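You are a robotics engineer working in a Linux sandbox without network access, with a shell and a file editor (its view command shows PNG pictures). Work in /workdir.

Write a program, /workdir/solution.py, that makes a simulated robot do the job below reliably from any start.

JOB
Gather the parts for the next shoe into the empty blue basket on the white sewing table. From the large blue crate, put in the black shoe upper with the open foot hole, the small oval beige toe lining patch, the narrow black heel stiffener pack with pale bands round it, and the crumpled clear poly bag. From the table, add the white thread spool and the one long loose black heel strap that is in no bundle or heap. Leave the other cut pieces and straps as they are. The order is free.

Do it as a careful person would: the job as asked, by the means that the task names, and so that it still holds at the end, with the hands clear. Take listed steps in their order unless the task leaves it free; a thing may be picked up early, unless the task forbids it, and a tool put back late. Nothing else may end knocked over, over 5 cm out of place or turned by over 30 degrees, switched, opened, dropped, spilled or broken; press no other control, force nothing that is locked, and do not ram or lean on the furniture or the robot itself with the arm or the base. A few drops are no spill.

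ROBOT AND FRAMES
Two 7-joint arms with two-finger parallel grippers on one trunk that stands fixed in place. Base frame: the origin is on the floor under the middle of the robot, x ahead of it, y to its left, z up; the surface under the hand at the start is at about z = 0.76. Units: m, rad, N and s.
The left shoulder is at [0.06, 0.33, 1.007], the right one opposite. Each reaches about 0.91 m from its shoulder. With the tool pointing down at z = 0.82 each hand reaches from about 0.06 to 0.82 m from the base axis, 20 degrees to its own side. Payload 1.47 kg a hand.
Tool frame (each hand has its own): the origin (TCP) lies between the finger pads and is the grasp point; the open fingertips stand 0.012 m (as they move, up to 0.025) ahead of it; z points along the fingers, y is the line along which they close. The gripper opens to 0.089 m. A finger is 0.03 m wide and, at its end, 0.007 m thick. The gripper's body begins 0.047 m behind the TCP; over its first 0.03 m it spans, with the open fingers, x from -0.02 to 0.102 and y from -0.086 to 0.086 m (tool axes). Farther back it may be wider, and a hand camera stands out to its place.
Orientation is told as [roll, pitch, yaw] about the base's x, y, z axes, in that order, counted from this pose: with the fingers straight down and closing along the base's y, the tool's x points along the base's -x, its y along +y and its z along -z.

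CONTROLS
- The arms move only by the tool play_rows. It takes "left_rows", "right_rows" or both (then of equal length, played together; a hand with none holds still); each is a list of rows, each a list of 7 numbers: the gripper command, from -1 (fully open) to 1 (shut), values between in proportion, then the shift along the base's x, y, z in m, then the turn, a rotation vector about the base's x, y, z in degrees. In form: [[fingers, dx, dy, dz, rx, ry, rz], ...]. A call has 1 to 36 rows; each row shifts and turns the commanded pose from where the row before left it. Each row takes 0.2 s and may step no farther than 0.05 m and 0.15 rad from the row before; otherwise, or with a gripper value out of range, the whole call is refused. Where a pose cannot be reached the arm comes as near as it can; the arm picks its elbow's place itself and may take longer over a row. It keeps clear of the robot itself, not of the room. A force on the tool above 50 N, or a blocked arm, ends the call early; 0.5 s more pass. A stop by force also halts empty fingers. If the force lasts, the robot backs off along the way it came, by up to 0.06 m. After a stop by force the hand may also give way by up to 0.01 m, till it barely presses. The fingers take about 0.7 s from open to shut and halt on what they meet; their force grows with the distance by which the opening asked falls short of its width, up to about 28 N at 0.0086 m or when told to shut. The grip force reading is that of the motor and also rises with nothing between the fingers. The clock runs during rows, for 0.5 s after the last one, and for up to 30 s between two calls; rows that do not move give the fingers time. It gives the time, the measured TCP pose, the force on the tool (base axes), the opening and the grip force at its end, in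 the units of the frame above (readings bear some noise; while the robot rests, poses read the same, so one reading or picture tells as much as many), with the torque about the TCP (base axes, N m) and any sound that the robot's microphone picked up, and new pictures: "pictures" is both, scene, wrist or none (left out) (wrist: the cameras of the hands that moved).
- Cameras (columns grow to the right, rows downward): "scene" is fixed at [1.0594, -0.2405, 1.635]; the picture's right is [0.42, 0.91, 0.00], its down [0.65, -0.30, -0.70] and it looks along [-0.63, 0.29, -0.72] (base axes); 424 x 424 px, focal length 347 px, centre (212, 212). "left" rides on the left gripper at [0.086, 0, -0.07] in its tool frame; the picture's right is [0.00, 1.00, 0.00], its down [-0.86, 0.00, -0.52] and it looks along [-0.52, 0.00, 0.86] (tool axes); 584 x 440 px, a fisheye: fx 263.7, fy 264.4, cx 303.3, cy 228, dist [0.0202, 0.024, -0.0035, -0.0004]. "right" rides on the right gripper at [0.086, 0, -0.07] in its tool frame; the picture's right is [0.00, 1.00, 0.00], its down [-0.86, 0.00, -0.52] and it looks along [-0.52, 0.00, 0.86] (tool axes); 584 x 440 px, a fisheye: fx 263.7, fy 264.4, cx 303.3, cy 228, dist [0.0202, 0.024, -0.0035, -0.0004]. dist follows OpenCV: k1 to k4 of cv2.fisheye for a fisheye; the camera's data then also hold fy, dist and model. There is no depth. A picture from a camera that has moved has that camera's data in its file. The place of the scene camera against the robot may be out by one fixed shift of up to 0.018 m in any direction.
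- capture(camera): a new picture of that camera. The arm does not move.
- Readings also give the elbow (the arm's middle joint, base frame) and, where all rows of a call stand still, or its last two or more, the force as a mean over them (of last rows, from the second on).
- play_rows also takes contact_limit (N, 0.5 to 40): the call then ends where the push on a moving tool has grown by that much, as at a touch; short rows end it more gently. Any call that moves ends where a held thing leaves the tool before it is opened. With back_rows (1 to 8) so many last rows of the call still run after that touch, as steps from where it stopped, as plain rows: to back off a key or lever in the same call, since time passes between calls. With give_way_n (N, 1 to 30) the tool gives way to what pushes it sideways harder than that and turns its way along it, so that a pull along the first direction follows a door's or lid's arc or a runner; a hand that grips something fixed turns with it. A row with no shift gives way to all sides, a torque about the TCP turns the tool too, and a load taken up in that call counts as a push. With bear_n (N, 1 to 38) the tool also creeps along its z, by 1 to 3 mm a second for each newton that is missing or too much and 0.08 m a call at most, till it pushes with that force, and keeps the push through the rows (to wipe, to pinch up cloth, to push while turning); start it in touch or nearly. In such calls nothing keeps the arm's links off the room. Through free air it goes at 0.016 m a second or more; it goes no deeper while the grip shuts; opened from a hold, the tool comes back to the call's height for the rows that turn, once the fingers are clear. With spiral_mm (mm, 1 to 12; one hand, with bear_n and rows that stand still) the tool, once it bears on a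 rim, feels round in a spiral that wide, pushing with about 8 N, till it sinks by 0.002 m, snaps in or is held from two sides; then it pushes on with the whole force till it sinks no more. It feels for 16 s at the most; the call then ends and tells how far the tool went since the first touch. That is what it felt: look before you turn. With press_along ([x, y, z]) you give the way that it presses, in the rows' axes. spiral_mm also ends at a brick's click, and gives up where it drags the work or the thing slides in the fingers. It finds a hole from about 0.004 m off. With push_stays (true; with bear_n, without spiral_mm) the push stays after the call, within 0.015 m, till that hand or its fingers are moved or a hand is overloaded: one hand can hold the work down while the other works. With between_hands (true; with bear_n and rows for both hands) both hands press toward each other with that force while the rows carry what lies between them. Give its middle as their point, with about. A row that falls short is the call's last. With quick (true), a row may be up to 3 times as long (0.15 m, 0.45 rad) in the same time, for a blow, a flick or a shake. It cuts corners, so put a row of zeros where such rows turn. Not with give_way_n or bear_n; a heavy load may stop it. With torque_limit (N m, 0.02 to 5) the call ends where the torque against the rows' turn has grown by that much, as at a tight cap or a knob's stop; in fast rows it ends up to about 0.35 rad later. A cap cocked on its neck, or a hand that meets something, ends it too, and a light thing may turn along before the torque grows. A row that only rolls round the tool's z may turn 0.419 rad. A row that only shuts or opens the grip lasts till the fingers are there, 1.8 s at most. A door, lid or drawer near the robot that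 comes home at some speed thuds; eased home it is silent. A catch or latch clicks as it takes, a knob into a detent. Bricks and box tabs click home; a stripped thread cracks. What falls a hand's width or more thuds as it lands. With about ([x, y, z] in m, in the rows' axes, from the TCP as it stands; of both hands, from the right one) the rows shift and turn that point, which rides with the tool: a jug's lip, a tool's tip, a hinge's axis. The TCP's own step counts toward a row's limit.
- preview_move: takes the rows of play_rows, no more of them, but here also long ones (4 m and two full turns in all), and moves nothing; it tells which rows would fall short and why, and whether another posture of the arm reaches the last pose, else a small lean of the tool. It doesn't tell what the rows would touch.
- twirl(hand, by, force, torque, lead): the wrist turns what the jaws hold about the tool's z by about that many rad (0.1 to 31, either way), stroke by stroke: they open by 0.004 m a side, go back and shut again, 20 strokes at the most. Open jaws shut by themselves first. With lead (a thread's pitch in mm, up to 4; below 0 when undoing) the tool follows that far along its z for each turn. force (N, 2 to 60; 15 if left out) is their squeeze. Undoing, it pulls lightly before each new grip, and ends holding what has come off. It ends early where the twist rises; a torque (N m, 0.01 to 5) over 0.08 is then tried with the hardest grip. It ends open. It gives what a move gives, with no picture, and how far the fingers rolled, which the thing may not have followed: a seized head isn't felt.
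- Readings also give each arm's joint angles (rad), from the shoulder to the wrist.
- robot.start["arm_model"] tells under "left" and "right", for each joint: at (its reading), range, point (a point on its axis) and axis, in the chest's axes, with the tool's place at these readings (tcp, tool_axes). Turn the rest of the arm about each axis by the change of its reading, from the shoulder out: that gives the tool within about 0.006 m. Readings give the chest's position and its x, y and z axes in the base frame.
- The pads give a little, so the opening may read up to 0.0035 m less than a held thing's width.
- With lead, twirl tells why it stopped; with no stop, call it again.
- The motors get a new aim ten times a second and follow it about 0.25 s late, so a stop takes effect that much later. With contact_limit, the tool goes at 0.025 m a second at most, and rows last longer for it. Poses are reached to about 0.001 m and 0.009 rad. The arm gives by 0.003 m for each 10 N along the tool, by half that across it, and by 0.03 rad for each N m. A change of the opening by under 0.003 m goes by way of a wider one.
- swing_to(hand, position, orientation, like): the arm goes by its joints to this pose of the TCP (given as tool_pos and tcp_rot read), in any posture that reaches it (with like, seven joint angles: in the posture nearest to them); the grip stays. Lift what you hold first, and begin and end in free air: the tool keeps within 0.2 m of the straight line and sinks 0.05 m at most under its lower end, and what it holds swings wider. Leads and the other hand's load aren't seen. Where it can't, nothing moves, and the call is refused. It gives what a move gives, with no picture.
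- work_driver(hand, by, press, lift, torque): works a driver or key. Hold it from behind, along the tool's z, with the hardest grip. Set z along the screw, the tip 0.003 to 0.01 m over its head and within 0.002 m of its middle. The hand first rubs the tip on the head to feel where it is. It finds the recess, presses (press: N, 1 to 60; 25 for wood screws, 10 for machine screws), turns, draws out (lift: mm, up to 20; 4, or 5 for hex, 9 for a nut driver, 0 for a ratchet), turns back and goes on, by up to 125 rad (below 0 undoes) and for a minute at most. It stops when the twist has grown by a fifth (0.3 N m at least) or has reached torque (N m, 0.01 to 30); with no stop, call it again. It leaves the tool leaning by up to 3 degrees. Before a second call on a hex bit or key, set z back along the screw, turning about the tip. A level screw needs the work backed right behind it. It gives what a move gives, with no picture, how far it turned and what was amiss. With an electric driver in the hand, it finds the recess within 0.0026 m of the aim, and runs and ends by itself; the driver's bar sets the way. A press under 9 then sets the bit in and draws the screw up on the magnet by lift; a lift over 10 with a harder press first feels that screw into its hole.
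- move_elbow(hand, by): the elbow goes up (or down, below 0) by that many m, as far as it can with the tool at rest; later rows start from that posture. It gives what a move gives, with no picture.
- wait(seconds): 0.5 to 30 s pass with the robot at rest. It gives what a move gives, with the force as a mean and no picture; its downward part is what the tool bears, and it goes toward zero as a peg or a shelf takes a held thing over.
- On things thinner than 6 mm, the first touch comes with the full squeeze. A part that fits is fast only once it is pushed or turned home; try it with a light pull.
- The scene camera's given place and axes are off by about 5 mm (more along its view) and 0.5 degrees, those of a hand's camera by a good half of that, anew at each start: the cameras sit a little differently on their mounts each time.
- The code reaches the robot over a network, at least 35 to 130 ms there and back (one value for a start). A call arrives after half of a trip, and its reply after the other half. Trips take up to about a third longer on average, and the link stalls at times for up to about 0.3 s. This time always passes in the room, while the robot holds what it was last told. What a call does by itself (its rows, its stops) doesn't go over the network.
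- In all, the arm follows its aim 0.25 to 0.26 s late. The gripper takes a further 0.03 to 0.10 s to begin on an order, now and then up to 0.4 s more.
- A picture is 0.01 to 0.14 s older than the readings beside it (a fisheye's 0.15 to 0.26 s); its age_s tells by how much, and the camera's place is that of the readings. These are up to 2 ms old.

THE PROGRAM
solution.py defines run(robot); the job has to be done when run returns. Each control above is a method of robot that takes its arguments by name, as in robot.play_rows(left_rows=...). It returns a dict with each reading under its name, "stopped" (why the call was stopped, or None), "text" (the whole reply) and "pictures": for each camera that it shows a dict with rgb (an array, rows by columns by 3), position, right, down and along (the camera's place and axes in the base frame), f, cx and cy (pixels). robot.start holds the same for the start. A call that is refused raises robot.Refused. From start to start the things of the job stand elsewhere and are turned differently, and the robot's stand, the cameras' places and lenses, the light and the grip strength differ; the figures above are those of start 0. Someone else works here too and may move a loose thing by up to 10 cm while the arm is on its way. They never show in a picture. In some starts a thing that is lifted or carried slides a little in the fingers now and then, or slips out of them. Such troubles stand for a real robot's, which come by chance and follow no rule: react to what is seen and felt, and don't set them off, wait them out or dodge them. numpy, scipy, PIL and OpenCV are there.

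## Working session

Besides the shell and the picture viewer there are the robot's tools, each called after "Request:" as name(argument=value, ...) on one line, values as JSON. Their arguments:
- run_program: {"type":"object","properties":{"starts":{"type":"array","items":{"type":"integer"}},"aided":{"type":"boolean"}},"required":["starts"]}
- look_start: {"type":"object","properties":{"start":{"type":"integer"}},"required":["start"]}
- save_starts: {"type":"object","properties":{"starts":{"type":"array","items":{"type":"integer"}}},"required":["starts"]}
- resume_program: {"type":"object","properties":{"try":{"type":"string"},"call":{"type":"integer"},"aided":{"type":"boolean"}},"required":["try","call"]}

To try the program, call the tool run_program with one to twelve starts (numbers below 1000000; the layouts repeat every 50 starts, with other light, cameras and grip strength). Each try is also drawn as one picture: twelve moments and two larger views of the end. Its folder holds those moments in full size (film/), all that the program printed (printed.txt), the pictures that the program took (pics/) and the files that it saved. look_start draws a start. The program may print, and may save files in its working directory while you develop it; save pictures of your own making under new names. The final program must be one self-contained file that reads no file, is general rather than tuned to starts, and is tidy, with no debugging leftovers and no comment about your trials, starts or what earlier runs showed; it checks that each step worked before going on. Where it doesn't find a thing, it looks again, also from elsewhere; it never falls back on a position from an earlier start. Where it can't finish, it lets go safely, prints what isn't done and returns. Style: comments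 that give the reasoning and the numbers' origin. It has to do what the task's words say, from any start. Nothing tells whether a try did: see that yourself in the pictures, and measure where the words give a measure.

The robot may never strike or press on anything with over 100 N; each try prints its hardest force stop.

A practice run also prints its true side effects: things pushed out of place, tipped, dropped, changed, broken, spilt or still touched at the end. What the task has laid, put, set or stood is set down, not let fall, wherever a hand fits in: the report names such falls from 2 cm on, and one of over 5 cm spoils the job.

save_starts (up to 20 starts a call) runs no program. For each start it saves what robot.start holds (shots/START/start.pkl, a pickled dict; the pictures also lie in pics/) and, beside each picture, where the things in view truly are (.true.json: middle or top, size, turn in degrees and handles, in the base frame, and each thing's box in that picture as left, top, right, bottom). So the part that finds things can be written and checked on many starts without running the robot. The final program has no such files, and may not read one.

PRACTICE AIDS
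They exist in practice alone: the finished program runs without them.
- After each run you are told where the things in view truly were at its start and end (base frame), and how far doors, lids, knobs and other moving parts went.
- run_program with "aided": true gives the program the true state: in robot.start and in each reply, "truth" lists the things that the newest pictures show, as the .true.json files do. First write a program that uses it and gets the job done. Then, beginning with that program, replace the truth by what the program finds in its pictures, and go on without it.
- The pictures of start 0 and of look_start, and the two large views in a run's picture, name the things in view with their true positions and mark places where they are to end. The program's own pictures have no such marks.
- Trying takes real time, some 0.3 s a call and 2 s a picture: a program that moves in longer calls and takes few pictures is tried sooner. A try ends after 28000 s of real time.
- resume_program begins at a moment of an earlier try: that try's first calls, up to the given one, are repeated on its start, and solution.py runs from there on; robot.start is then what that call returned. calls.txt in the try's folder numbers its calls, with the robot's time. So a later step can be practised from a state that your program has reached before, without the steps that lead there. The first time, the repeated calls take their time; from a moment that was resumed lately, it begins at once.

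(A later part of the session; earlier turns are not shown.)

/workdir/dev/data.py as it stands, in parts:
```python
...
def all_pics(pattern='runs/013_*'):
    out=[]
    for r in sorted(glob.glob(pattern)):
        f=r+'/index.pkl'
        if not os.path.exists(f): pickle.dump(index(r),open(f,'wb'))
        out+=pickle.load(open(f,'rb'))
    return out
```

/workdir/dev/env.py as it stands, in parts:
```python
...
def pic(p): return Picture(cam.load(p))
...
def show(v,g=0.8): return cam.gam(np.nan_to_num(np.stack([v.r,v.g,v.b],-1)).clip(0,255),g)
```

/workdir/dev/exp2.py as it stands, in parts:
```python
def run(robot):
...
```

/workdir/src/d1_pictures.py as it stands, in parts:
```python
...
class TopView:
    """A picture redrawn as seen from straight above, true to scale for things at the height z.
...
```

```bash
cd /workdir; cat src/d1_pictures.py src/d2_furniture.py src/e_parts.py
```

```text
# ---------------------------------------------------------------------------------- pictures

class Picture:
    """A camera's picture. Pixels that don't show the room are NaN."""

    # Half the outline of the open hand in its own camera, in focal lengths from the centre.
    HAND = np.array([(0, 0.59), (0.4, 0.59), (0.32, 0.35), (0.37, 0.14), (0.45, 0.14), (0.64, 0.42), (1.2, 0.7), (0, 1)])

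    def __init__(self, data):
        self.rgb = np.array(data["rgb"], np.float32)
        self.position = np.array(data["position"], float)
        self.axes = np.array([data["right"], data["down"], data["along"]], float)
        self.focal = np.array([data["f"], data.get("fy", data["f"])])
        self.middle = np.array([data["cx"], data["cy"]])
        self.dist = data.get("dist")
        if self.dist is not None:
            rows, columns = np.indices(self.rgb.shape[:2])
            hidden = np.uint8(np.hypot(columns - data["cx"], rows - data["cy"]) > 1.13 * data["f"])  # black corners
            for side in (1, -1):
                cv2.fillPoly(hidden, [np.int32(self.HAND * (side, 1) * self.focal + self.middle)], 1)
            self.rgb[hidden > 0] = np.nan

    def colours(self, points):
        """What the picture shows at these points of the room."""
        x, y, z = np.moveaxis((points - self.position) @ self.axes.T, -1, 0)
        aside = np.hypot(x, y) + 1e-9
        angle = np.arctan2(aside, z).clip(0, 1.4)
        radius = np.tan(angle) if self.dist is None else angle * np.polyval([*self.dist[::-1], 1], angle ** 2)
        pixels = np.float32(np.stack([x, y], -1) * (radius / aside)[..., None] * self.focal + self.middle)
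        return cv2.remap(self.rgb, pixels, None, cv2.INTER_LINEAR, borderValue=(np.nan,) * 3)


def ramp(value, low, high):
    return np.clip((value - low) / (high - low), 0, 1)


class TopView:
    """A picture redrawn as seen from straight above, true to scale for things at the height z.

    Colours are judged by ratios, which hold under any brightness and any slight cast.
    """

    def __init__(self, picture, centre, reach, z, cell=0.002):
        self.picture, self.z, self.cell = picture, z, cell
        self.xy = centre + np.stack(np.meshgrid(steps(reach, cell), steps(reach, cell), indexing="ij"), -1)
        self.r, self.g, self.b = np.moveaxis(picture.colours(with_z(self.xy, z)), -1, 0)
        self.light = (self.r + self.g + self.b) / 3
        self.shown = np.isfinite(self.light)
        # About 0.5 on the blue plastic, under 0.15 on all else; the 30 calms dark pixels.
        self.blueness = ramp((self.b - self.r) / (self.b + self.r + 30), 0.12, 0.32)
        self.blue = self.blueness > 0.5
        self.red = self.r > 1.8 * np.maximum(self.g, self.b) + 20
        self.warmth = (self.r - self.b) / (self.r + self.b + 30)  # beige 0.2, grey and black 0

    def blur(self, image, size):
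        """Smooth over the shown cells only."""
        known = np.isfinite(image)
        total, weight = (cv2.GaussianBlur(np.float32(layer), (0, 0), size / self.cell)
                         for layer in (np.where(known, image, 0), known))
        return np.where(known, total / np.maximum(weight, 1e-6), np.nan)

    def shape(self, mask, operation, size):
        """Open, close or widen a mask with a disc of this diameter."""
        disc = cv2.getStructuringElement(cv2.MORPH_ELLIPSE, (2 * round(size / 2 / self.cell) + 1,) * 2)
        return cv2.morphologyEx(np.uint8(mask), operation, disc) > 0

    def blobs(self, mask, least, most):
        """The mask's pieces with an area in this range, each as (its mask, the box round it)."""
        count, labels, stats, _ = cv2.connectedComponentsWithStats(np.uint8(mask))
        for label in range(1, count):
            if least <= stats[label, cv2.CC_STAT_AREA] * self.cell ** 2 <= most:
                piece = labels == label
                points = self.xy[piece]
                axes = np.linalg.eigh(np.cov(points.T))[1][:, ::-1]
                own = points @ axes
                length, width = np.ptp(own, axis=0) + self.cell
                centre = axes @ (own.min(0) + own.max(0)) / 2
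                yield piece, Seen(centre, np.arctan2(axes[1, 0], axes[0, 0]), length, width, self.z, self.z)

    def match(self, image, points, measure, angles, stride):
        """Where a pattern of points scores best in an image of this view: (centre, angle, score).

        points is rows by samples by (u, v). measure gets the image's values there, one array
        for each row with the samples as its last axis, and gives a score for each sample.
        """
        def score(values):
            return np.nan_to_num(measure(*values)).mean(-1)

        def misfit(pose):
            cells = (placed(points, pose[:2], pose[2] / lever) - self.xy[0, 0]) / self.cell
            return -score(ndimage.map_coordinates(image, np.moveaxis(cells, -1, 0), order=1, cval=np.nan))

        lever = np.linalg.norm(points, axis=-1).max()
        margin, skip = int(lever / self.cell) + 1, round(stride / self.cell)
        windows = np.lib.stride_tricks.sliding_window_view(np.float32(image), (2 * margin + 1,) * 2)[::skip, ::skip]
        guesses = []
        for angle in angles:
            cells = np.round(placed(points, 0, angle) / self.cell).astype(int) + margin
            scores = score([windows[..., row[:, 0], row[:, 1]] for row in cells])
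            best = np.array(np.unravel_index(scores.argmax(), scores.shape)) * skip + margin
            guesses.append((scores.max(), np.r_[self.xy[tuple(best)], angle * lever]))
        fits = [optimize.minimize(misfit, pose, method="Nelder-Mead", options={
            "initial_simplex": np.vstack([pose, pose + stride / 2 * np.eye(3)]), "xatol": 2e-4, "fatol": 1e-3})
            for _, pose in sorted(guesses, key=lambda guess: -guess[0])[:3]]
        best = min(fits, key=lambda fit: fit.fun)
        return best.x[:2], best.x[2] / lever, -best.fun


# ---------------------------------------------------------------------- finding the furniture

def rim_pattern(half, radius):
    """Points 0.006 inside and 0.006 outside a rounded rectangle."""
    straight = np.subtract(half, radius)
    points = [(straight * (t, s), (0, s)) for s in (-1, 1) for t in np.linspace(-1, 1, 11)]
    points += [(straight * (s, t), (s, 0)) for s in (-1, 1) for t in np.linspace(-1, 1, 9)]
    points += [(straight * np.sign(n), n) for n in heading(np.arange(22.5, 360, 45) * DEG)]
    core, normal = (np.array(column) for column in zip(*points))
    return np.array([core + (radius + offset) * normal for offset in (-0.006, 0.006)])


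def find_rim(picture, pattern, z, near, reach, angles):
    """(centre, angle, score) of a blue rim. The score is about 0.75 if all of it is in view."""
    def edge(inner, outer):
        return (inner - outer).clip(0)

    def search(pattern, near, reach, angles):
        view = TopView(picture, near, reach + np.linalg.norm(pattern, axis=-1).max() + 0.01, z, 0.003)
        mesh_holes = view.shape(view.blue, cv2.MORPH_CLOSE, 0.018) & ~view.blue
        return view.match(view.blur(np.where(mesh_holes, 1, view.blueness), 0.004), pattern, edge, angles, 0.009)

    centre, angle, score = search(pattern, near, reach, angles)
    # Seen from the side, the wall under the nearer rim stands out beyond it; fit again without that.
    inner, outer = placed(pattern, centre, angle)
    slant = ((picture.position[:2] - outer) * (outer - inner) / 0.012).sum(-1) / (picture.position[2] - z)
    return *search(pattern[:, slant < 0.3], centre, 0.025, angle + steps(4, 2) * DEG)[:2], score


def find_basket(picture, near, reach, angles=np.arange(0, 180, 4) * DEG):
    # The rim is a roll 0.018 thick; its outline lies at half that height.
    centre, angle, score = find_rim(picture, rim_pattern(BASKET_RIM, 0.047), BASKET_RIM_Z - 0.009, near, reach, angles)
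    return Basket(centre, angle), score


def find_crate(picture, near):
    half = np.divide(CRATE_SIZE, 2)
    centre, angle, score = find_rim(picture, rim_pattern(half, 0.045), CRATE_RIM_Z - 0.012, near, 0.25, steps(12, 2) * DEG)
    return Crate(placed(-half, centre, angle), angle), score


def find_red(picture, crate):
    """Points under the rim of the red basket."""
    view = TopView(picture, crate.to_base(np.divide(CRATE_SIZE, 2)), 0.45, RED_TOP_Z, 0.004)
    return view.xy[view.shape(view.red, cv2.MORPH_OPEN, 0.016) & (crate.inside(view.xy) > 0)]


# --------------------------------------------------------------------------------- the parts

@dataclass
class Pinch:
    """One way to grip a part."""
    gap: float  # opening of the fingers on the way down
    along: float = 0.0  # place on the part, from its middle
    across: float = 0.0
    turn: float = None  # of the hand from closing across the part; None if any will do
    lean: float = 0.0  # how far the hand may lean
    cost: float = 0.0
    step: float = 0.0  # how much lower the finger nearer to the part's end has to stand


@dataclass
class Part:
    name: str
    in_crate: bool  # where the job says that it lies
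    pinches: list
    tip: float  # how far the part may be tipped when it is set down
    depth: float  # of the TCP below a solid part's top; 0 for a soft part, pinched on its bed
    press: float  # N with which the fingertips bear on that bed while they shut
    spot: tuple  # place in the basket: toward the spool's end, toward the pack's side
    bed: float = 0.0  # height of what lies there already


# The basket's floor is 0.275 x 0.195. The pack (0.19 x 0.066) and the spool share one long
# side and the upper (0.21 x 0.095) takes the other, with the flat parts under it and the bag
# on it, so that nothing reaches the rim. The spool may stand on the strap and the patch lies
# on the pack, which gives the order.
SPOOL = Part("white thread spool", False, [Pinch(0.075, lean=32 * DEG)], 2 * DEG, 0.02, 0, (0.1, 0.042))
# Fingers that shut along the strap raise a loop that lies deep between the pads. Shutting
# across it they hold only its edges, but need less room beside the basket.
STRAP = Part("long loose heel strap", False,
             [Pinch(0.06, u, turn=90 * DEG) for u in steps(0.04, 0.01)]
             + [Pinch(0.035, u, turn=0, lean=16 * DEG, cost=6) for u in steps(0.06, 0.01)],
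             24 * DEG, 0, 4, (-0.01, -0.04))
# The patch (0.113 long) is as wide as the pack under it, so only its ends offer an edge. One
# fingertip stands 0.006 beyond an end and pushes it; the other pins the patch, which buckles.
PATCH = Part("toe lining patch", True,
             [Pinch(0.07, s * 0.0275, turn=90 * DEG, step=0.0015) for s in (-1, 1)]
             + [Pinch(0.085, turn=0, lean=16 * DEG, cost=6)],
             30 * DEG, 0, 7, (0.0, -0.04))
# One finger goes into the foot hole; the wall beside it runs 14 degrees off the upper's axis.
UPPER = Part("shoe upper", True, [Pinch(0.055, -0.018, s * 0.035, s * 14 * DEG, 16 * DEG) for s in (-1, 1)],
             24 * DEG, 0, 2, (-0.005, -0.048))
PACK = Part("black heel stiffener pack", True, [Pinch(OPEN, turn=0, lean=16 * DEG)], 10 * DEG, 0.003, 0, (-0.035, 0.042))
BAG = Part("empty poly bag", True,
           [Pinch(0.07, u, v, lean=32 * DEG) for u in steps(0.045, 0.015) for v in steps(0.03, 0.015)],
           30 * DEG, 0, 2, (-0.04, -0.04), 0.025)
PARTS = (SPOOL, STRAP, PATCH, UPPER, PACK, BAG)
```

```bash
cd /workdir; cat src/f_plan.py src/g_job.py
```

```text
# ---------------------------------------------------------------------------------- planning

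@dataclass
class Pose:
    p: np.ndarray
    axes: np.ndarray
    gap: float
    cost: float = 0.0


def crowding(clearance):
    """Cost of passing this near to a wall. The basket's place is known to about 0.005."""
    return np.where(clearance < 0.006, np.inf, 4 * (1 - np.minimum(clearance, 0.026) / 0.026) ** 2)


def grips(arm, part, pinch, seen, room):
    """The poses in which this arm can take the part with this pinch."""
    yaws = np.arange(0, 360, 20) * DEG if pinch.turn is None else seen.angle + pinch.turn + np.array([0, np.pi])
    yaw, pitch = (grid.ravel() for grid in np.meshgrid(yaws, steps(pinch.lean, 8 * DEG).round(6)))
    xy = seen.to_base((pinch.along, pinch.across))
    axes = tool_axes(yaw, pitch)
    roll = np.sign(axes[:, :2, 1] @ (xy - seen.centre)) * pinch.step / pinch.gap
    axes = axes @ rotation(np.multiply.outer(roll, [1.0, 0.0, 0.0]))
    # A soft part is met by the fingertips; when they lean, by their lower corners.
    contact = np.stack([-0.015 * np.sign(pitch), 0 * pitch, 0 * pitch + fingertip(pinch.gap)], -1)
    if part.depth:
        p = np.tile(with_z(xy, seen.top - part.depth), (len(axes), 1))
    else:
        p = with_z(xy, seen.base) - np.einsum("nij,nj->ni", axes, contact)
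    good = arm.can_stretch(p + 0.02 * UP, axes) & arm.can_twist(p, axes)
    if seen.bed:
        for side in (-1, 1):  # both fingertips need their footing on it
            good &= seen.bed.covers(xy + side * (pinch.gap / 2 + 0.01) * axes[:, :2, 1])
    if not good.any():
        return []
    p, axes, pitch = p[good], axes[good], pitch[good]
    cost = pinch.cost + (pitch / (16 * DEG)) ** 2 + (np.hypot(pinch.along, pinch.across) / 0.04) ** 2
    cost += 0.1 * np.abs(arm.twist(p, axes) - np.pi)
    # The pack may stand so near a wall that the fingers have to draw it off first.
    cost += crowding(room.hand_clearance(arm, p + (0.02 * UP if part is PACK else 0), axes, pinch.gap))
    return [Pose(p[i], axes[i], pinch.gap, cost[i]) for i in np.flatnonzero(np.isfinite(cost))]


def release_gap(part, seen, grip):
    """Opening that frees the part and still fits between the basket's walls."""
    return min(seen.width + 0.014 if part.depth else 0.06, grip.gap)


def best_place(arm, part, seen, grip, basket, room):
    """The pose in which the part, held like this, lies at its spot in the basket, or None."""
    # The pack's side is the one nearer to the left arm, which alone reaches into the crate
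    # and cannot tip the pack much; the spool's end is the farther one for the same reason.
    lengthwise = np.array([-1, 1]) * np.sign(basket.to_own((0.06, 0.33)))
    round_part = part.pinches[0].turn is None
    turns = np.arange(0, 360, 20) * DEG if round_part else basket.angle - seen.angle + np.array([0, np.pi])
    options = np.array([(du, dv, turn) for du in steps(0.012, 0.012) for dv in steps(0.016, 0.008) for turn in turns])
    spot = np.multiply(part.spot, lengthwise) + options[:, :2]
    turn = about_z(options[:, 2])
    held = grip.p - with_z(seen.centre, seen.base)
    p = with_z(basket.to_base(spot), BASKET_FLOOR_Z + part.bed) + turn @ held
    axes, lean = arm.leaned(p + 0.02 * UP, turn @ grip.axes)
    cost = (lean / max(part.tip, 10 * DEG)) ** 2 + (np.hypot(*options[:, :2].T) / 0.012) ** 2
    cost += 0.1 * np.abs(arm.twist(p, axes) - arm.twist(grip.p, grip.axes))
    gap = release_gap(part, seen, grip)
    cost += crowding(room.hand_clearance(arm, p, axes, gap))
    cost[(lean > part.tip + 1e-6) | ~arm.can_twist(p, axes)] = np.inf
    best = np.argmin(cost)
    return Pose(p[best], axes[best], gap, cost[best]) if np.isfinite(cost[best]) else None


def best_grip(arms, part, seen, basket, room):
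    """(arm, grip) that serves best for both taking and placing. The first arm is preferred."""
    best, least = None, np.inf
    for extra, arm in enumerate(arms):
        options = [grip for pinch in part.pinches for grip in grips(arm, part, pinch, seen, room)]
        for grip in sorted(options, key=lambda grip: grip.cost)[:60]:
            if extra + grip.cost >= least:
                break
            place = best_place(arm, part, seen, grip, basket, room)
            if place and extra + grip.cost + place.cost < least:
                best, least = (arm, grip), extra + grip.cost + place.cost
    if best is None:
        raise Setback("no arm can take it from there to the basket")
    return best


def way_out(seen, room):
    """The shortest level shift that draws the part from under the rim of either basket."""
    for distance in np.arange(0, 0.13, 0.01):
        shifts = distance * heading(np.arange(0, 360, 15) * DEG)
        clear = room.from_rims(seen.outline() + shifts[:, None]).min(-1)
        if clear.max() > 0.006:
            return with_z(shifts[np.argmax(clear)], 0.0)
    return np.zeros(3)


# ----------------------------------------------------------------------------------- the job

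def viewpoint(camera, target):
    """Tool pose that puts the hand's camera at this place with the target in clear view."""
    sight = np.subtract(target, camera)
    # The camera looks 31 degrees off the fingers' way; aiming 8 degrees short of that puts
    # the target above the part of the picture that the fingers hide.
    axes = tool_axes(np.arctan2(sight[1], sight[0]), 23 * DEG - np.arctan2(np.hypot(*sight[:2]), -sight[2]))
    return camera - axes @ (0.086, 0, -0.07), axes


def alike(p, axes, other_p, other_axes):
    """Whether two poses are within 0.03 and 25 degrees of each other."""
    return np.linalg.norm(p - other_p) < 0.03 and np.trace(axes @ other_axes.T) > 1 + 2 * np.cos(25 * DEG)


class Job:
    def __init__(self, robot):
        self.robot = robot
        self.worker, self.watcher = Arm(robot, "left"), Arm(robot, "right")
        self.basket = self.crate = None
        self.red = np.zeros((0, 2))
        self.taken_at = None  # the pose in which the part now in the hand was gripped

    def room(self):
        return Room(self.basket, self.crate, self.red)

    def stand_aside(self, arm):
        """Out of the other arm's way, with the whole basket in view."""
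        y = arm.side * max(0.45, arm.side * self.basket.centre[1] + 0.42)
        arm.swing(*viewpoint(np.array([0.3, y, 1.25]), with_z(self.basket.centre, BASKET_RIM_Z)))
        arm.settled = False  # rows from this close to the shoulder would swivel the elbow

    def employ(self, arm):
        if arm is not self.worker:
            self.stand_aside(self.worker)
            self.worker, self.watcher = self.watcher, self.worker

    def plan(self, part, seen):
        return best_grip((self.worker, self.watcher), part, seen, self.basket, self.room())

    def approach(self, part):
        """Bring a hand over the part. It may have been moved meanwhile, so look from there."""
        seen = self.search(part)
        arm, grip = self.plan(part, seen)
        for _ in range(4):
            self.employ(arm)
            arm.set_gap(OPEN)
            above = with_z(grip.p[:2], seen.top + 0.11)
            arm.travel(above, grip.axes)
            seen = self.see(part, arm.look(), seen) or self.search(part)
            arm, grip = self.plan(part, seen)
            if arm is self.worker and alike(with_z(grip.p[:2], seen.top + 0.11), grip.axes, arm.p, arm.axes):
                return seen, grip
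        raise Setback("it was not where it had been seen")

    def take(self, part, seen, grip):
        arm = self.worker
        arm.set_gap(grip.gap)
        # Fast to 0.015 over the part's top, then by feel.
        ready = with_z(grip.p[:2], max(seen.top + fingertip(grip.gap), grip.p[2]) + 0.015)
        arm.move((with_z(grip.p[:2], arm.p[2]), grip.axes), (ready, grip.axes), step=0.025)
        if part is PACK:
            self.draw_off_wall(seen)
        if part.depth:
            # Less than 0.01 of the pads on the part is too little to carry it by.
            if arm.lower(grip.p[2], 4) and arm.p[2] - fingertip(seen.width) > seen.top - 0.01:
                raise Setback("a finger met something on the way down")
            arm.grip(0)
            across = arm.axes[:2, 1]
            seen.centre = seen.centre + across * ((arm.p[:2] - seen.centre) @ across)  # the pads centre it
        else:
            arm.lower(grip.p[2] - 0.015, 3)
            arm.grip(0, rows=6, bear_n=part.press)
        self.check_hold(part)
        self.taken_at = Pose(arm.p, arm.axes, grip.gap)
        lifted = arm.p + 0.02 * UP
        out = lifted + way_out(seen, self.room())
        arm.move((lifted, arm.axes), (out, arm.axes), (out + 0.04 * UP, arm.axes), step=0.015)
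        self.check_hold(part)

    def draw_off_wall(self, seen):
        """The gap between pack and crate takes a fingertip (0.007) but no whole finger (0.014)."""
        arm = self.worker
        across = heading(seen.angle + np.pi / 2)
        space = [self.crate.inside(seen.centre + s * across * seen.width / 2) - CRATE_WALL for s in (-1, 1)]
        if self.crate.inside(seen.centre) < 0 or min(space) > 0.025:
            return
        away = with_z(across if space[0] < space[1] else -across, 0.0)
        # The fingertip starts 0.006 off the pack, where a miss puts it on the crate's rounded
        # rim and not on the pack. Bearing down lightly, it slides into the gap.
        arm.move((arm.p + away * (OPEN / 2 - seen.width / 2 - 0.006), arm.axes))
        arm.lower(seen.top, 3)
        arm.play([[arm.fingers, *(away * 0.0006), 0, 0, 0]] * 12, bear_n=3)
        start = arm.p
        arm.move((start + away * 0.014, arm.axes), (start + away * 0.009, arm.axes), step=0.0025)

    def check_hold(self, part):
        # Empty fingers shut to 0.0003; the thinnest hold, the upper's wall, reads 0.0013.
        if self.worker.reading("finger_gap") < (0.02 if part.depth else 0.0007):
            raise Setback("the fingers are empty")

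    def put(self, part, seen):
        arm, grip = self.worker, self.taken_at
        # A soft part may hang straight down from the pinch, and even a strap can shove the basket.
        hang = np.linalg.norm(seen.outline() - grip.p[:2], axis=-1).max()
        height = max(TRAVEL_Z, BASKET_RIM_Z + 0.02 + fingertip(0) + hang)
        for looked in (False, True):
            place = best_place(arm, part, seen, grip, self.basket, self.room())
            if place is None:
                raise Setback("its place in the basket is out of reach")
            # Coming down from over the part's middle lays a hanging end out behind the hand.
            middle = place.axes @ grip.axes.T @ with_z(seen.centre - grip.p[:2], 0.0)
            entry = place.p[:2] + (middle[:2] if part in (STRAP, BAG) else 0)
            arm.travel(with_z(entry, height), place.axes, height)
            self.check_hold(part)
            if not looked:
                self.watch_basket()
        arm.move((with_z(entry, place.p[2] + max(hang - 0.02, 0.06)), place.axes),
                 (place.p + 0.035 * UP, place.axes), step=0.025)
        self.set_down(part, place.p[2], place.gap)

    def set_down(self, part, z, gap):
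        """Lower till the part rests, let go, and draw the fingers out slowly."""
        arm = self.worker
        arm.lower(z - 0.015, 2 if part is SPOOL else 4)  # a soft part's hanging ends push back a little
        self.check_hold(part)
        if not part.depth:
            arm.move((arm.p + 0.003 * UP, arm.axes))  # so that the opening fingers drag nothing
        arm.grip(gap, rows=4)
        self.taken_at = None
        arm.move((arm.p + 0.04 * UP, arm.axes), (arm.p + 0.075 * UP, arm.axes), step=0.015)

    def recover(self, part):
        """End with an empty hand in free air; a part still held goes back where it lay."""
        arm, grip = self.worker, self.taken_at
        try:
            self.check_hold(part)
            if grip:
                settled, arm.settled = arm.settled, True  # no swing with a load
                arm.travel(grip.p + 0.03 * UP, grip.axes, SWING_Z + 0.05)
                self.set_down(part, grip.p[2], grip.gap)
                arm.settled = settled
        except Setback:
            pass
        self.taken_at = None
        arm.grip(part.pinches[0].gap)
        arm.move((with_z(arm.p[:2], max(arm.p[2], TRAVEL_Z)), arm.axes), step=0.025)

    def gather(self, part):
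        for _ in range(4):
            try:
                seen, grip = self.approach(part)
                self.take(part, seen, grip)
                self.put(part, seen)
            except Setback as why:
                print(f"{part.name}: {why}")
                self.recover(part)
            if self.lies_in_basket(part):
                return True
        return False

    def do(self):
        self.survey()
        missing = [part.name for part in PARTS if not self.gather(part)]
        print("Not in the basket: " + ", ".join(missing) if missing else "All six parts are in the basket.")


def run(robot):
    Job(robot).do()
```

```bash
cd /workdir; cat dev/aid0.py dev/env.py dev/data.py dev/tb.py mk0.sh dev/mont.py; ls runs; ls runs/013_start53 runs/013_start53/pics | head -80
```

```text
# ======== temporary truth stubs + logging
import json,time
LOG=open('log.txt','w');TR=open('truth.jsonl','w');TRUTH={};LABEL=['start']
def log(*a): print(*a,file=LOG,flush=True)
class Picture:
    def __init__(s,d): s.d=d
class Spy:
    def __init__(s,r): s.r=r;s.start=r.start;s.Refused=r.Refused;s.note(r.start)
    def note(s,o):
        for t in o.get('truth',[]): TRUTH[t['name']]=t
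        for k,p in (o.get('pictures') or {}).items():
            print(json.dumps(dict(cam=k,label=LABEL[0],position=list(map(float,p['position'])),truth=o.get('truth'))),file=TR,flush=True)
    def __getattr__(s,n):
        def f(**k):
            o=getattr(s.r,n)(**k);s.note(o)
            h='left' if 'left_rows' in k or k.get('hand')=='left' else 'right'
            if 'time' in o:
                log('%.1f'%o['time'],n[:4],h[0],len(k.get(h+'_rows',[])),{a:b for a,b in k.items() if a in('contact_limit','bear_n','pictures')} or '',np.array(o[h+'_tool_pos']),np.degrees(o[h+'_tcp_rot']).round(),'F',o[h+'_force'],'gap',o[h+'_finger_gap'],o[h+'_grip_force'],'q',np.round(o[h+'_joint angles'],1),(o['stopped'] or '')[:150])
            return o
        return f
def true_seen(part):
    t=TRUTH[part.name];c=np.array(t['centre'])
    if 'corners' in t:
        P=np.array(t['corners']);(cx,cy),(a,b),ang=cv2.minAreaRect((P[:,:2]*1000).astype(np.float32))
        if a<b: a,b,ang=b,a,ang+90
        base=min((CRATE_FLOOR_Z,0.719,TABLE_Z),key=lambda z:abs(z-P[:,2].min()))
        if part is PATCH: a,b=113,67
        if part is UPPER:
            m=[(P[0]+P[1])/2,(P[2]+P[3])/2,(P[1]+P[2])/2,(P[0]+P[3])/2]
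            d=max((m[0]-m[1],m[2]-m[3]),key=np.linalg.norm)[:2];mid=P.mean(0)[:2]
            if d@(mid-c[:2])<0:d=-d
            return Seen(mid,np.arctan2(d[1],d[0]),0.21,0.095,base,t['top_z'])
        return Seen(c[:2] if part in(UPPER,STRAP) else np.array([cx,cy])/1000,ang*DEG,a/1000,b/1000,base,t['top_z'],true_seen(PACK) if part is PATCH and base==0.719 else None)
    s=t['size'];return Seen(c[:2],(t['yaw']+90)*DEG,s[1],s[0],*t['foot_top_z'])
def true_basket():
    b=TRUTH['blue basket'];return Basket(b['centre'][:2],b['yaw']*DEG)
def overview(self,crate):
    if crate and self.worker.name!='left': self.employ(self.watcher)
    a=self.worker;a.set_gap(OPEN)
    c=self.crate.to_base((0.23,0.19) if crate else (0.21,-0.15))
    a.travel(*viewpoint(with_z(c+(0.08,0),1.08),with_z(c,0.72)))
    return a.look()
def survey(self):
    self.basket=true_basket();off=np.array(TRUTH[PACK.name]['centre'][:2])-[0.679,0.247]
    self.crate=Crate(off+(0.41,0.168),0.);self.red=off+np.array([(0.78,0.35),(0.86,0.28),(1.0,0.2),(1.1,0.5),(0.95,0.55)])
    self.stand_aside(self.watcher)
DONE=set()
def search(self,part):
    LABEL[0]='search '+part.name
    overview(self,TRUTH[part.name]['centre'][1]>self.crate.corner[1])
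    DONE.add(part.name);log('==',part.name,true_seen(part));LABEL[0]='close '+part.name;return true_seen(part)
def see(self,part,pic,seen): log('   close',true_seen(part));return true_seen(part)
def watch_basket(self):
    LABEL[0]='watch';self.robot.capture(camera=self.watcher.name);self.worker.look();self.basket=true_basket();log('   basket',self.basket.centre,self.basket.angle/DEG)
def lies_in_basket(self,part):
    LABEL[0]='check '+part.name;a=self.worker
    yaw=np.clip(a.twist(a.p,a.axes),1.0,2*np.pi-1.0)+a.bearing(self.basket.centre);a.set_gap(OPEN)
    a.travel(with_z(self.basket.centre+0.03*heading(yaw),1.0),tool_axes(yaw));a.look()
    self.basket=true_basket();t=TRUTH[part.name];log('   ->',self.basket.to_own(t['centre'][:2]).round(3),{k:v for k,v in t.items() if k not in('box','name')})
    return self.basket.outside(np.array(t['centre'][:2]),BASKET_MOUTH)<0
for f in (survey,search,see,watch_basket,lies_in_basket): setattr(Job,f.__name__,f)
def run(robot):
    t=time.time();Job(Spy(robot)).do();print('wall %.0f'%(time.time()-t))
import sys,glob,time,json,pickle
sys.path.insert(0,'dev')
from data import *
import cam
for f in ['a_head','b_arm','c_room']+sorted(x[4:-3] for x in glob.glob('src/d*.py'))+['e_parts','f_plan','g_job']:
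    exec(compile(open(f'src/{f}.py').read(),f,'exec'))
def pic(p): return Picture(cam.load(p))
def wrap(a,per=180): return (a+per/2)%per-per/2
def show(v,g=0.8): return cam.gam(np.nan_to_num(np.stack([v.r,v.g,v.b],-1)).clip(0,255),g)
import sys,glob,pickle,os
sys.path.insert(0,'dev')
from ds import index
from cam import load
def all_pics(pattern='runs/013_*'):
    out=[]
    for r in sorted(glob.glob(pattern)):
        f=r+'/index.pkl'
        if not os.path.exists(f): pickle.dump(index(r),open(f,'wb'))
        out+=pickle.load(open(f,'rb'))
    return out
exec(open('dev/env.py').read())
from truth import layout
A=[a for a in all_pics() if 'start53' not in a[0]]
def rep(tag,E,t0):
    E=np.array(E);print(tag,len(E),'mean',E[:,:3].mean(0).round(1),'rms',np.sqrt((E[:,:3]**2).mean(0)).round(1),'max',np.abs(E[:,:3]).max(0).round(1),'score %.2f min %.2f'%(E[:,3].mean(),E[:,3].min()),'%.2fs'%((time.time()-t0)/len(E)))
for kind in ('check','watch'):
    E=[];t0=time.time()
    for p,l,t in [a for a in A if a[1].startswith(kind)]:
        if 'blue basket' not in t: continue
        P=pic(p)
        if kind=='watch' and P.position[2]<1.2: continue
        b=t['blue basket'];B,s=find_basket(P,np.array(b['centre'][:2])+0.031,0.13)
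        E.append([*(1000*(B.centre-b['centre'][:2])),wrap(B.angle/DEG-b['yaw']),s])
    rep(kind,E,t0)
for c in ('left','right','scene'):
    E=[];t0=time.time()
    for k in range(35):
        b=layout(k)['blue basket'];B,s=find_basket(pic(f'shots/{k}/pics/000_{c}.png'),np.array([0.45,-0.15]),0.35)
        E.append([*(1000*(B.centre-b['centre'][:2])),wrap(B.angle/DEG-b['yaw']),s])
    rep(c,E,t0);E=np.array(E);bad=np.abs(E[:,:2]).max(1)>25;print('  bad',np.flatnonzero(bad),E[bad,3].round(2))
E=[];t0=time.time()
for p,l,t in [a for a in all_pics() if a[1].startswith(('search toe','search shoe'))]:
    P=pic(p);C,s=find_crate(P,np.array([0.8,0.45]));off=np.array(t['black heel stiffener pack']['centre'][:2])-[0.679,0.247]
    E.append([*(1000*(C.corner-off-(0.41,0.168))),C.angle/DEG,s]);r=find_red(P,C)-off
rep('crate',E,t0);print(r[r[:,0].argmin()],r[r[:,1].argmin()])
cat src/a_head.py src/b_arm.py src/c_room.py src/e_parts.py src/f_plan.py src/g_job.py dev/aid0.py > solution.py
import sys,cv2,numpy as np,glob
# usage: mont.py out cols scale gamma files...
out,cols,sc,gm=sys.argv[1],int(sys.argv[2]),float(sys.argv[3]),float(sys.argv[4])
ims=[]
for f in sys.argv[5:]:
    im=cv2.imread(f); im=(255*(im/255.)**gm).astype(np.uint8)
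    im=cv2.resize(im,None,fx=sc,fy=sc,interpolation=cv2.INTER_CUBIC if sc>1 else cv2.INTER_AREA)
    cv2.putText(im,'/'.join(f.split('/')[-3:]).replace('/pics','').replace('.png',''),(3,14),0,0.5,(0,255,255),1); ims.append(im)
H=max(i.shape[0] for i in ims);W=max(i.shape[1] for i in ims)
ims=[np.pad(i,((0,H-i.shape[0]),(0,W-i.shape[1]),(0,0))) for i in ims]
while len(ims)%cols: ims.append(np.zeros_like(ims[0]))
cv2.imwrite(out,np.vstack([np.hstack(ims[r:r+cols]) for r in range(0,len(ims),cols)]))
003_start0
004_start0
005_start0
006_start0
007_start104
007_start113
007_start122
007_start155
007_start158
007_start162
007_start52
007_start53
007_start60
007_start65
007_start71
007_start78
008_start0
008_start15
008_start22
008_start3
009_start1
009_start15
009_start2
009_start22
009_start4
009_start5
009_start6
009_start7
010_start2
010_start7
011_start10
011_start18
011_start21
011_start3
011_start59
011_start63
011_start77
011_start8
012_start18
012_start21
012_start25
012_start7
013_start102
013_start109
013_start125
013_start14
013_start53
013_start60
013_start68
013_start81
014_start53
015_start53
016_start53
runs/013_start53:
calls.txt
film
film.png
index.pkl
log.txt
pics
printed.txt
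solution.py
truth.jsonl

runs/013_start53/pics:
000_left.json
000_left.png
000_right.json
000_right.png
000_scene.json
000_scene.png
005_left.json
005_left.png
007_left.json
007_left.png
016_right.json
016_right.png
017_left.json
017_left.png
025_left.json
025_left.png
027_left.json
027_left.png
035_right.json
035_right.png
043_left.json
043_left.png
044_right.json
044_right.png
055_right.json
055_right.png
057_right.json
057_right.png
060_right.json
060_right.png
073_right.json
073_right.png
075_right.json
075_right.png
079_right.json
079_right.png
082_right.json
082_right.png
085_right.json
085_right.png
090_left.json
090_left.png
093_left.json
093_left.png
100_right.json
100_right.png
101_left.json
101_left.png
111_left.json
111_left.png
113_left.json
113_left.png
116_left.json
116_left.png
125_right.json
125_right.png
126_left.json
126_left.png
134_left.json
134_left.png
136_left.json
136_left.png
139_left.json
139_left.png
150_right.json
150_right.png
151_left.json
151_left.png
```

View /workdir/start0/pics/000_scene.png

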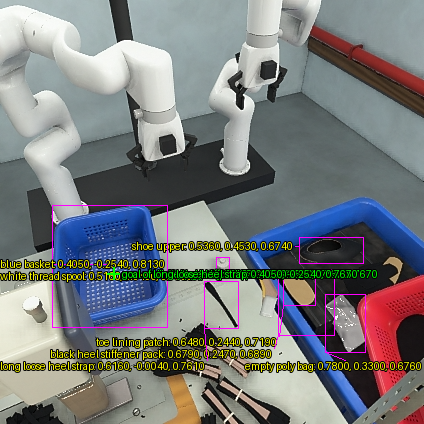

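```bash
cd /workdir; cat > dev/ls.py <<'E'
exec(open('dev/env.py').read())
import collections
A=all_pics()
print(collections.Counter(a[1] for a in A))
import subprocess
def mont(label,out,n=6,cols=3,sc=0.8):
    f=[a[0] for a in A if a[1].startswith(label) and 'scene' not in a[0]][:n]
    subprocess.run(['python3','dev/mont.py',out,str(cols),str(sc),'0.8']+f)
mont('search toe','viz/m1.png',6,3,1.0)
mont('search white','viz/m2.png',6,3,1.0)
E
python3 dev/ls.py
```

```text
Counter({'watch': 96, 'start': 24, 'search empty poly bag': 12, 'close empty poly bag': 12, 'check empty poly bag': 12, 'search long loose heel strap': 11, 'check long loose heel strap': 11, 'close long loose heel strap': 9, 'search black heel stiffener pack': 9, 'close black heel stiffener pack': 9, 'check black heel stiffener pack': 9, 'search white thread spool': 8, 'close white thread spool': 8, 'check white thread spool': 8, 'search toe lining patch': 8, 'close toe lining patch': 8, 'check toe lining patch': 8, 'search shoe upper': 8, 'close shoe upper': 8, 'check shoe upper': 8})
```

View /workdir/viz/m1.png

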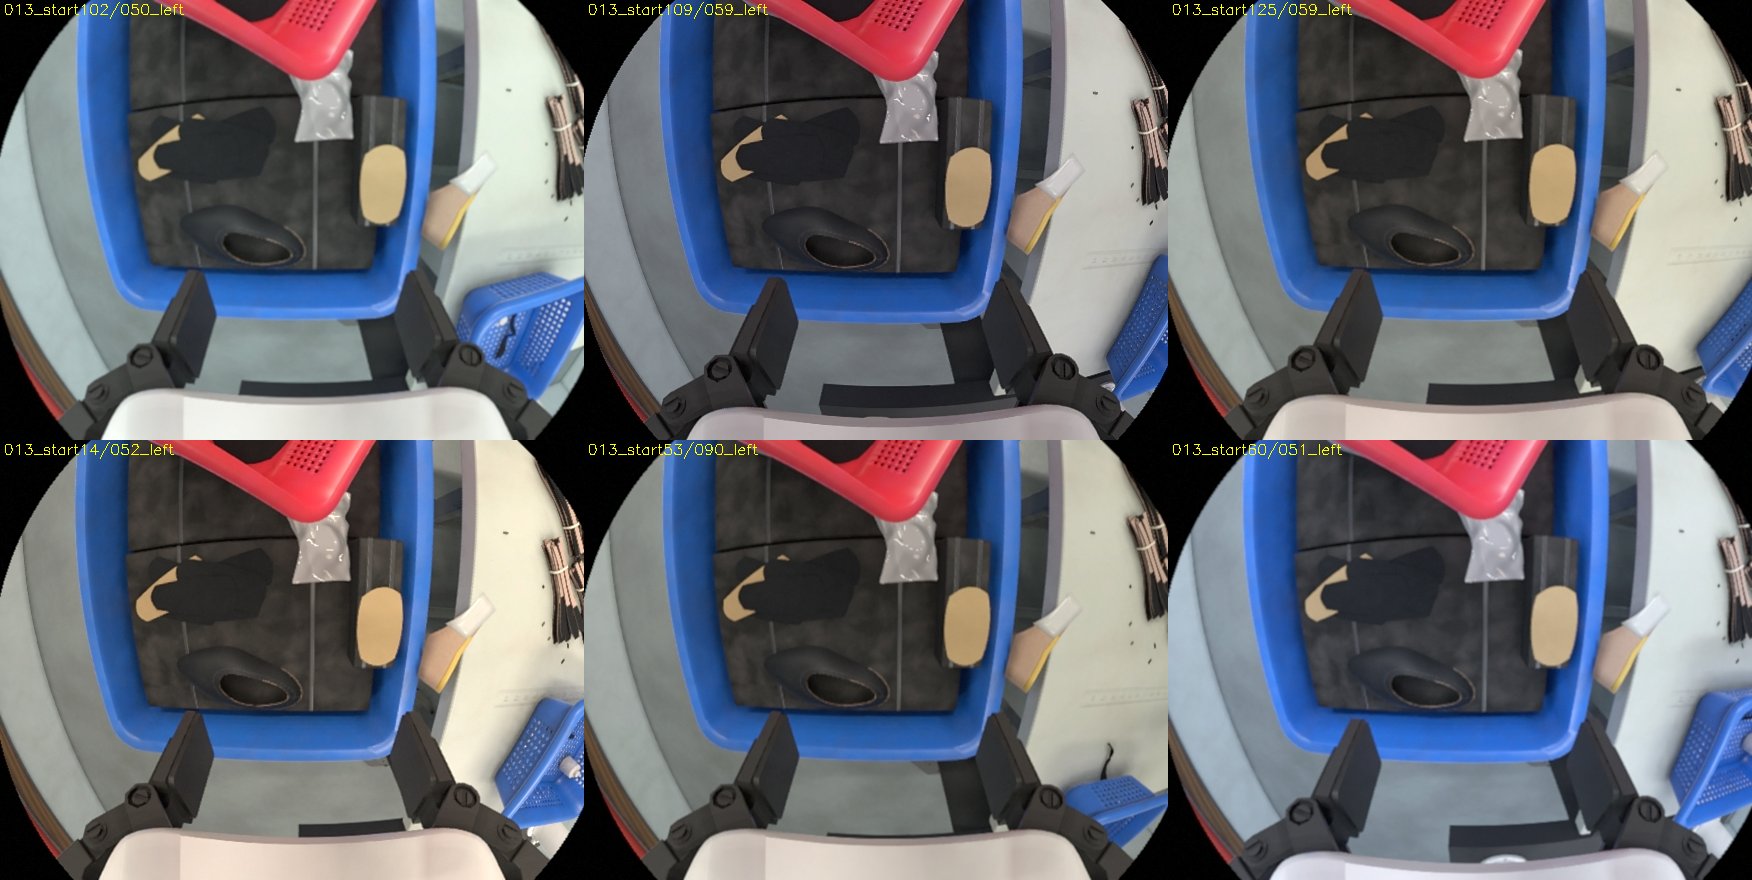

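View /workdir/viz/m2.png

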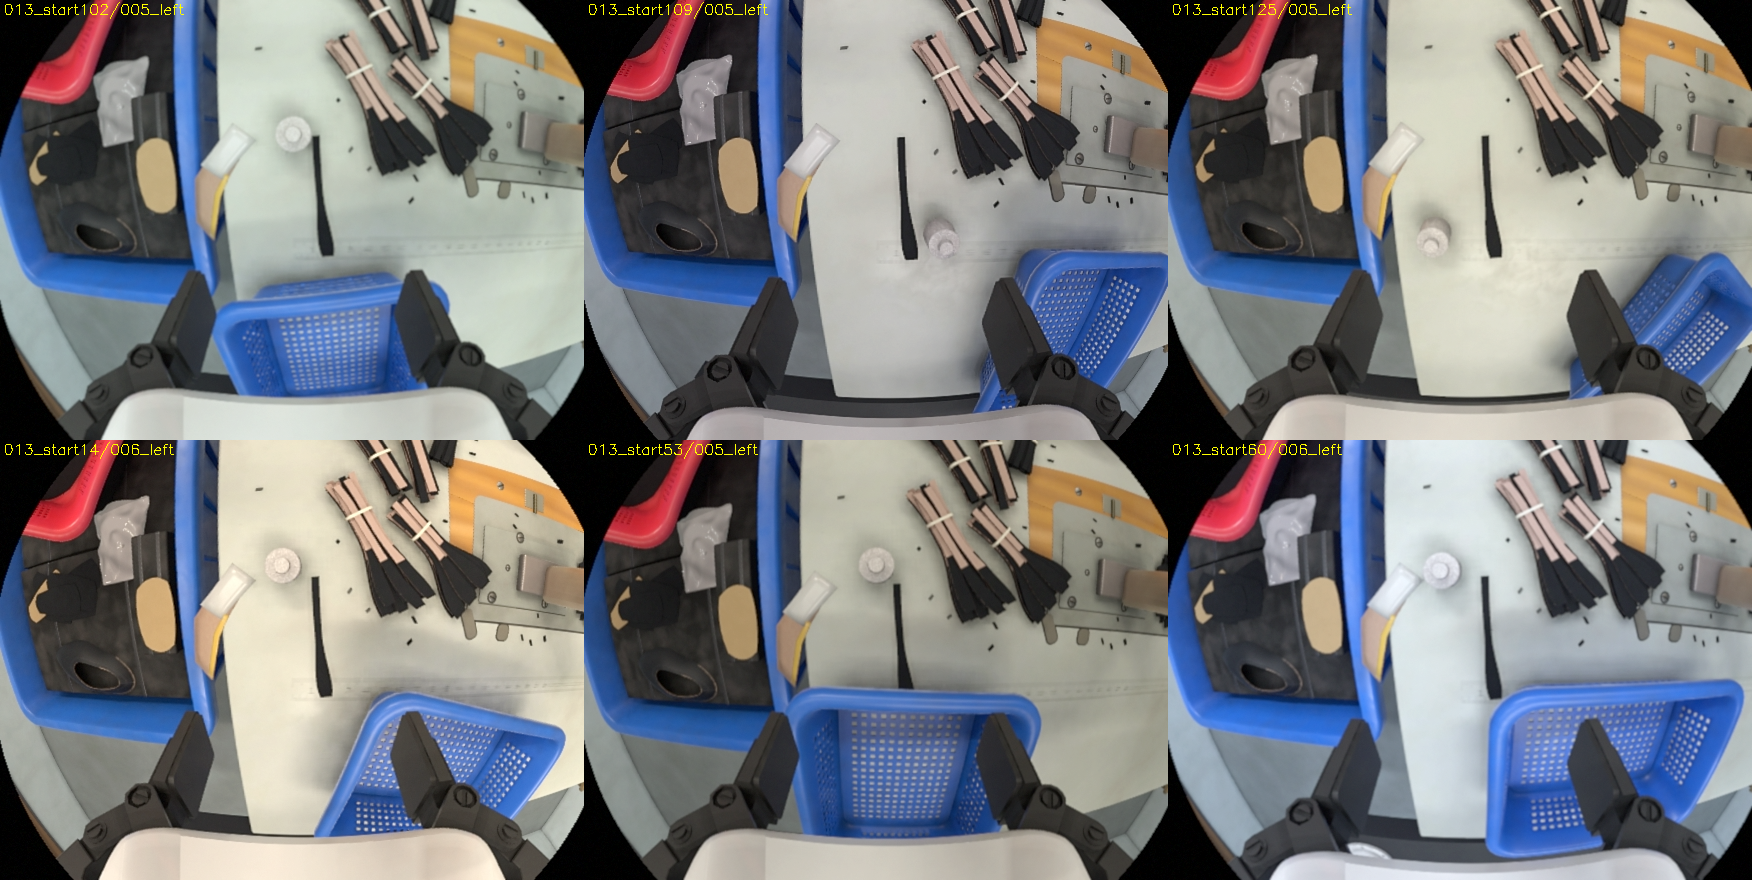

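```bash
cd /workdir; cat dev/cam.py | head -60; cat dev/truth.py dev/ds.py; python3 - <<'E'
exec(open('dev/env.py').read())
A=all_pics()
for p,l,t in A:
    if l.startswith('search toe'):
        for k,v in t.items(): print(k,{a:b for a,b in v.items() if a!='name'})
        break
E
```

```text
import numpy as np,cv2,json
def load(path):
    path=path.replace('.png','')
    c=json.load(open(path+'.json'))
    for k in ['position','right','down','along']: c[k]=np.array(c[k],float)
    c['rgb']=cv2.imread(path+'.png')[:,:,::-1].copy()
    return c
def project(c,P):
    d=np.asarray(P,float)-c['position']
    x,y,z=d@c['right'],d@c['down'],d@c['along']
    if 'dist' in c:
        r=np.hypot(x,y)+1e-12;t=np.arctan2(r,z);k=c['dist']
        td=t*(1+k[0]*t**2+k[1]*t**4+k[2]*t**6+k[3]*t**8)
        return np.stack([c['cx']+c['f']*td*x/r,c['cy']+c['fy']*td*y/r],-1)
    return np.stack([c['cx']+c['f']*x/z,c['cy']+c['f']*y/z],-1)
def ray(c,uv):
    uv=np.asarray(uv,float)
    a=(uv[...,0]-c['cx'])/c['f'];b=(uv[...,1]-c['cy'])/c.get('fy',c['f'])
    if 'dist' in c:
        td=np.hypot(a,b)+1e-12;t=td.copy();k=c['dist']
        for _ in range(12): t=td/(1+k[0]*t**2+k[1]*t**4+k[2]*t**6+k[3]*t**8)
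        s=np.sin(t)/td; a,b,z=a*s,b*s,np.cos(t)
    else: z=np.ones_like(a)
    d=a[...,None]*c['right']+b[...,None]*c['down']+z[...,None]*c['along']
    return d/np.linalg.norm(d,axis=-1,keepdims=True)
def onplane(c,uv,z):
    d=ray(c,uv); return c['position']+d*((z-c['position'][2])/d[...,2])[...,None]
def tri(obs):
    A=np.zeros((3,3));b=np.zeros(3)
    for c,uv in obs:
        d=ray(c,uv);M=np.eye(3)-np.outer(d,d);A+=M;b+=M@c['position']
    P=np.linalg.solve(A,b)
    return P,[float(np.linalg.norm(project(c,P)-uv).round(1)) for c,uv in obs]
def ortho(c,z,x0,x1,y0,y1,res=0.001):
    X,Y=np.meshgrid(np.arange(x0,x1,res),np.arange(y0,y1,res),indexing='ij')
    uv=project(c,np.stack([X,Y,np.full_like(X,z)],-1)).astype(np.float32)
    return cv2.remap(c['rgb'],uv[...,0],uv[...,1],cv2.INTER_CUBIC)
def grid(im,x0,y0,res,step=0.05):
    im=im.copy()
    for x in np.arange(np.ceil(x0/step)*step,x0+im.shape[0]*res,step):
        r=int(round((x-x0)/res)); im[r:r+1,::4]=(0,255,0); cv2.putText(im,'%.2f'%x,(0,r-2),0,0.4,(255,255,0))
    for y in np.arange(np.ceil(y0/step)*step,y0+im.shape[1]*res,step):
        r=int(round((y-y0)/res)); im[::4,r:r+1]=(0,255,0); cv2.putText(im,'%.2f'%y,(r+2,10),0,0.4,(255,255,0))
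    return im
def gam(im,g=0.7): return (255*(im/255.)**g).astype(np.uint8)
def save(f,im): cv2.imwrite(f,np.ascontiguousarray(im[:,:,::-1]))
import json,glob,numpy as np
def layout(k):
    T={}
    for cam in ['scene','left','right']:
        for t in json.load(open(f'shots/{k}/pics/000_{cam}.true.json'))['things']: T.setdefault(t['name'],t)
    return T
if __name__=='__main__':
  for k in range(35):
    T=layout(k);b=T['blue basket'];c=np.array(b['centre'][:2]);s=np.array(T['white thread spool']['centre'][:2]) if 'white thread spool' in T else np.zeros(2)
    L=np.array([0.06,0.33]);R=np.array([0.06,-0.33]);o=np.array(T['black heel stiffener pack']['centre'][:2])-[0.679,0.247]
    az=np.degrees(np.arctan2(*(c-L)[::-1]))
    print(k,'off',o.round(2),'basket',c,b['yaw'],'dL %.2f rel %3.0f'%(np.linalg.norm(c-L),(b['yaw']-az+90)%180-90),'spool',s,'dL %.2f dR %.2f'%(np.linalg.norm(s-L),np.linalg.norm(s-R)))
import json,glob,numpy as np,sys
sys.path.insert(0,'dev');from cam import *
def index(run):
    "list of (png, label, truth dict)"
    rec=[json.loads(l) for l in open(run+'/truth.jsonl')];out=[]
    pics=sorted(glob.glob(run+'/pics/*.png'),key=lambda f:(int(f.split('/')[-1].split('_')[0]),f));used=set()
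    for f in pics:
        pos=np.array(json.load(open(f[:-4]+'.json'))['position']);cam=f.split('_')[-1][:-4]
        for i,r in enumerate(rec):
            if i not in used and r['cam']==cam[:len(r['cam'])] and np.abs(np.array(r['position'])-pos).max()<3e-4:
                used.add(i);out.append((f,r['label'],{t['name']:t for t in r['truth'] or []}));break
    return out
if __name__=='__main__':
    for f,l,t in index(sys.argv[1]): print(f.split('/')[-1],l)
shoe upper {'centre': [0.536, 0.403, 0.674], 'corners': [[0.585, 0.518, 0.66], [0.55, 0.527, 0.66], [0.49, 0.323, 0.66], [0.535, 0.311, 0.66]], 'top_z': 0.691}
blue basket {'centre': [0.359, -0.079, 0.813], 'size': [0.36, 0.28, 0.107], 'yaw': 7.0, 'tilt': 0, 'foot_top_z': [0.76, 0.867]}
toe lining patch {'centre': [0.648, 0.194, 0.719], 'corners': [[0.698, 0.167, 0.719], [0.69, 0.223, 0.719], [0.601, 0.219, 0.719], [0.602, 0.166, 0.719]], 'top_z': 0.719}
black heel stiffener pack {'centre': [0.679, 0.197, 0.689], 'size': [0.066, 0.19, 0.06], 'yaw': -90.0, 'tilt': 0, 'foot_top_z': [0.659, 0.719]}
empty poly bag {'centre': [0.78, 0.28, 0.676], 'corners': [[0.85, 0.231, 0.659], [0.838, 0.345, 0.673], [0.708, 0.321, 0.685], [0.713, 0.23, 0.663]], 'top_z': 0.712}
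white thread spool {'centre': [0.454, -0.024, 0.79], 'size': [0.041, 0.041, 0.052], 'yaw': -88.0, 'tilt': 0, 'foot_top_z': [0.764, 0.816]}
long loose heel strap {'centre': [0.359, -0.118, 0.769], 'corners': [[0.428, -0.115, 0.765], [0.427, -0.106, 0.765], [0.286, -0.121, 0.765], [0.288, -0.138, 0.765]], 'top_z': 0.786}
cut quarter piece {'centre': [0.71, 0.5, 0.661], 'corners': [[0.763, 0.549, 0.659], [0.726, 0.571, 0.661], [0.649, 0.455, 0.66], [0.702, 0.425, 0.66]], 'top_z': 0.662}
red basket {'centre': [0.988, 0.324, 0.829], 'size': [0.36, 0.28, 0.107], 'yaw': -27.0, 'tilt': 44, 'foot_top_z': [0.693, 0.966]}
thread tension knob {'centre': [0.651, -0.478, 1.062], 'handles': [[0.642, -0.478, 1.062]], 'moves': 'turns', 'axis': [1.0, 0.0, 0.0], 'pivot': [0.664, -0.478, 1.062], 'now': 0.0, 'shut_open': [-60.0, 60.0]}
presser lifter {'centre': [0.633, -0.508, 1.034], 'handles': [[0.613, -0.508, 1.022]], 'moves': 'turns', 'axis': [0.0, 1.0, 0.0], 'pivot': [0.66, -0.508, 1.05], 'now': -0.0, 'shut_open': [0.0, 60.0]}
black insole board pack {'centre': [0.626, 0.4, 0.617], 'size': [0.445, 0.3, 0.083], 'yaw': -90.0, 'tilt': 0, 'foot_top_z': [0.576, 0.659]}
```

```bash
cd /workdir; cat > dev/tc.py <<'E'
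exec(open('dev/env.py').read())
A=all_pics()
ims=[]
for p,l,t in [a for a in A if 'start109' in a[0] and a[1].startswith(('search toe','close toe','close shoe','search white','close black','close empty'))][:6]:
    P=pic(p);off=np.array(t['black heel stiffener pack']['centre'][:2])-[0.679,0.247] if 'black heel stiffener pack' in t else off
    if l.startswith('search white'): off0=off
    off=off0
    v=TopView(P,off+(0.6,0.33),0.27,0.716,0.001)
    im=show(v).astype(np.uint8).copy()
    def px(xy): c=(np.array(xy)+off-v.xy[0,0])/v.cell; return (int(c[1]),int(c[0]))
    for d,col in((0,(255,255,0)),(0.037,(255,0,0))):
        cv2.polylines(im,[np.array([px((0.41+d,0.7)),px((0.41+d,0.168+d)),px((1.0,0.168+d))])],False,col,1)
    im=np.ascontiguousarray(im[::-1,::-1]);cv2.putText(im,l,(3,14),0,0.5,(255,255,0),1);ims.append(im)
cv2.imwrite('viz/m1.png',np.vstack([np.hstack(ims[:3]),np.hstack(ims[3:6])])[...,::-1])
E
python3 dev/tc.py
```

```text
(no output)
```

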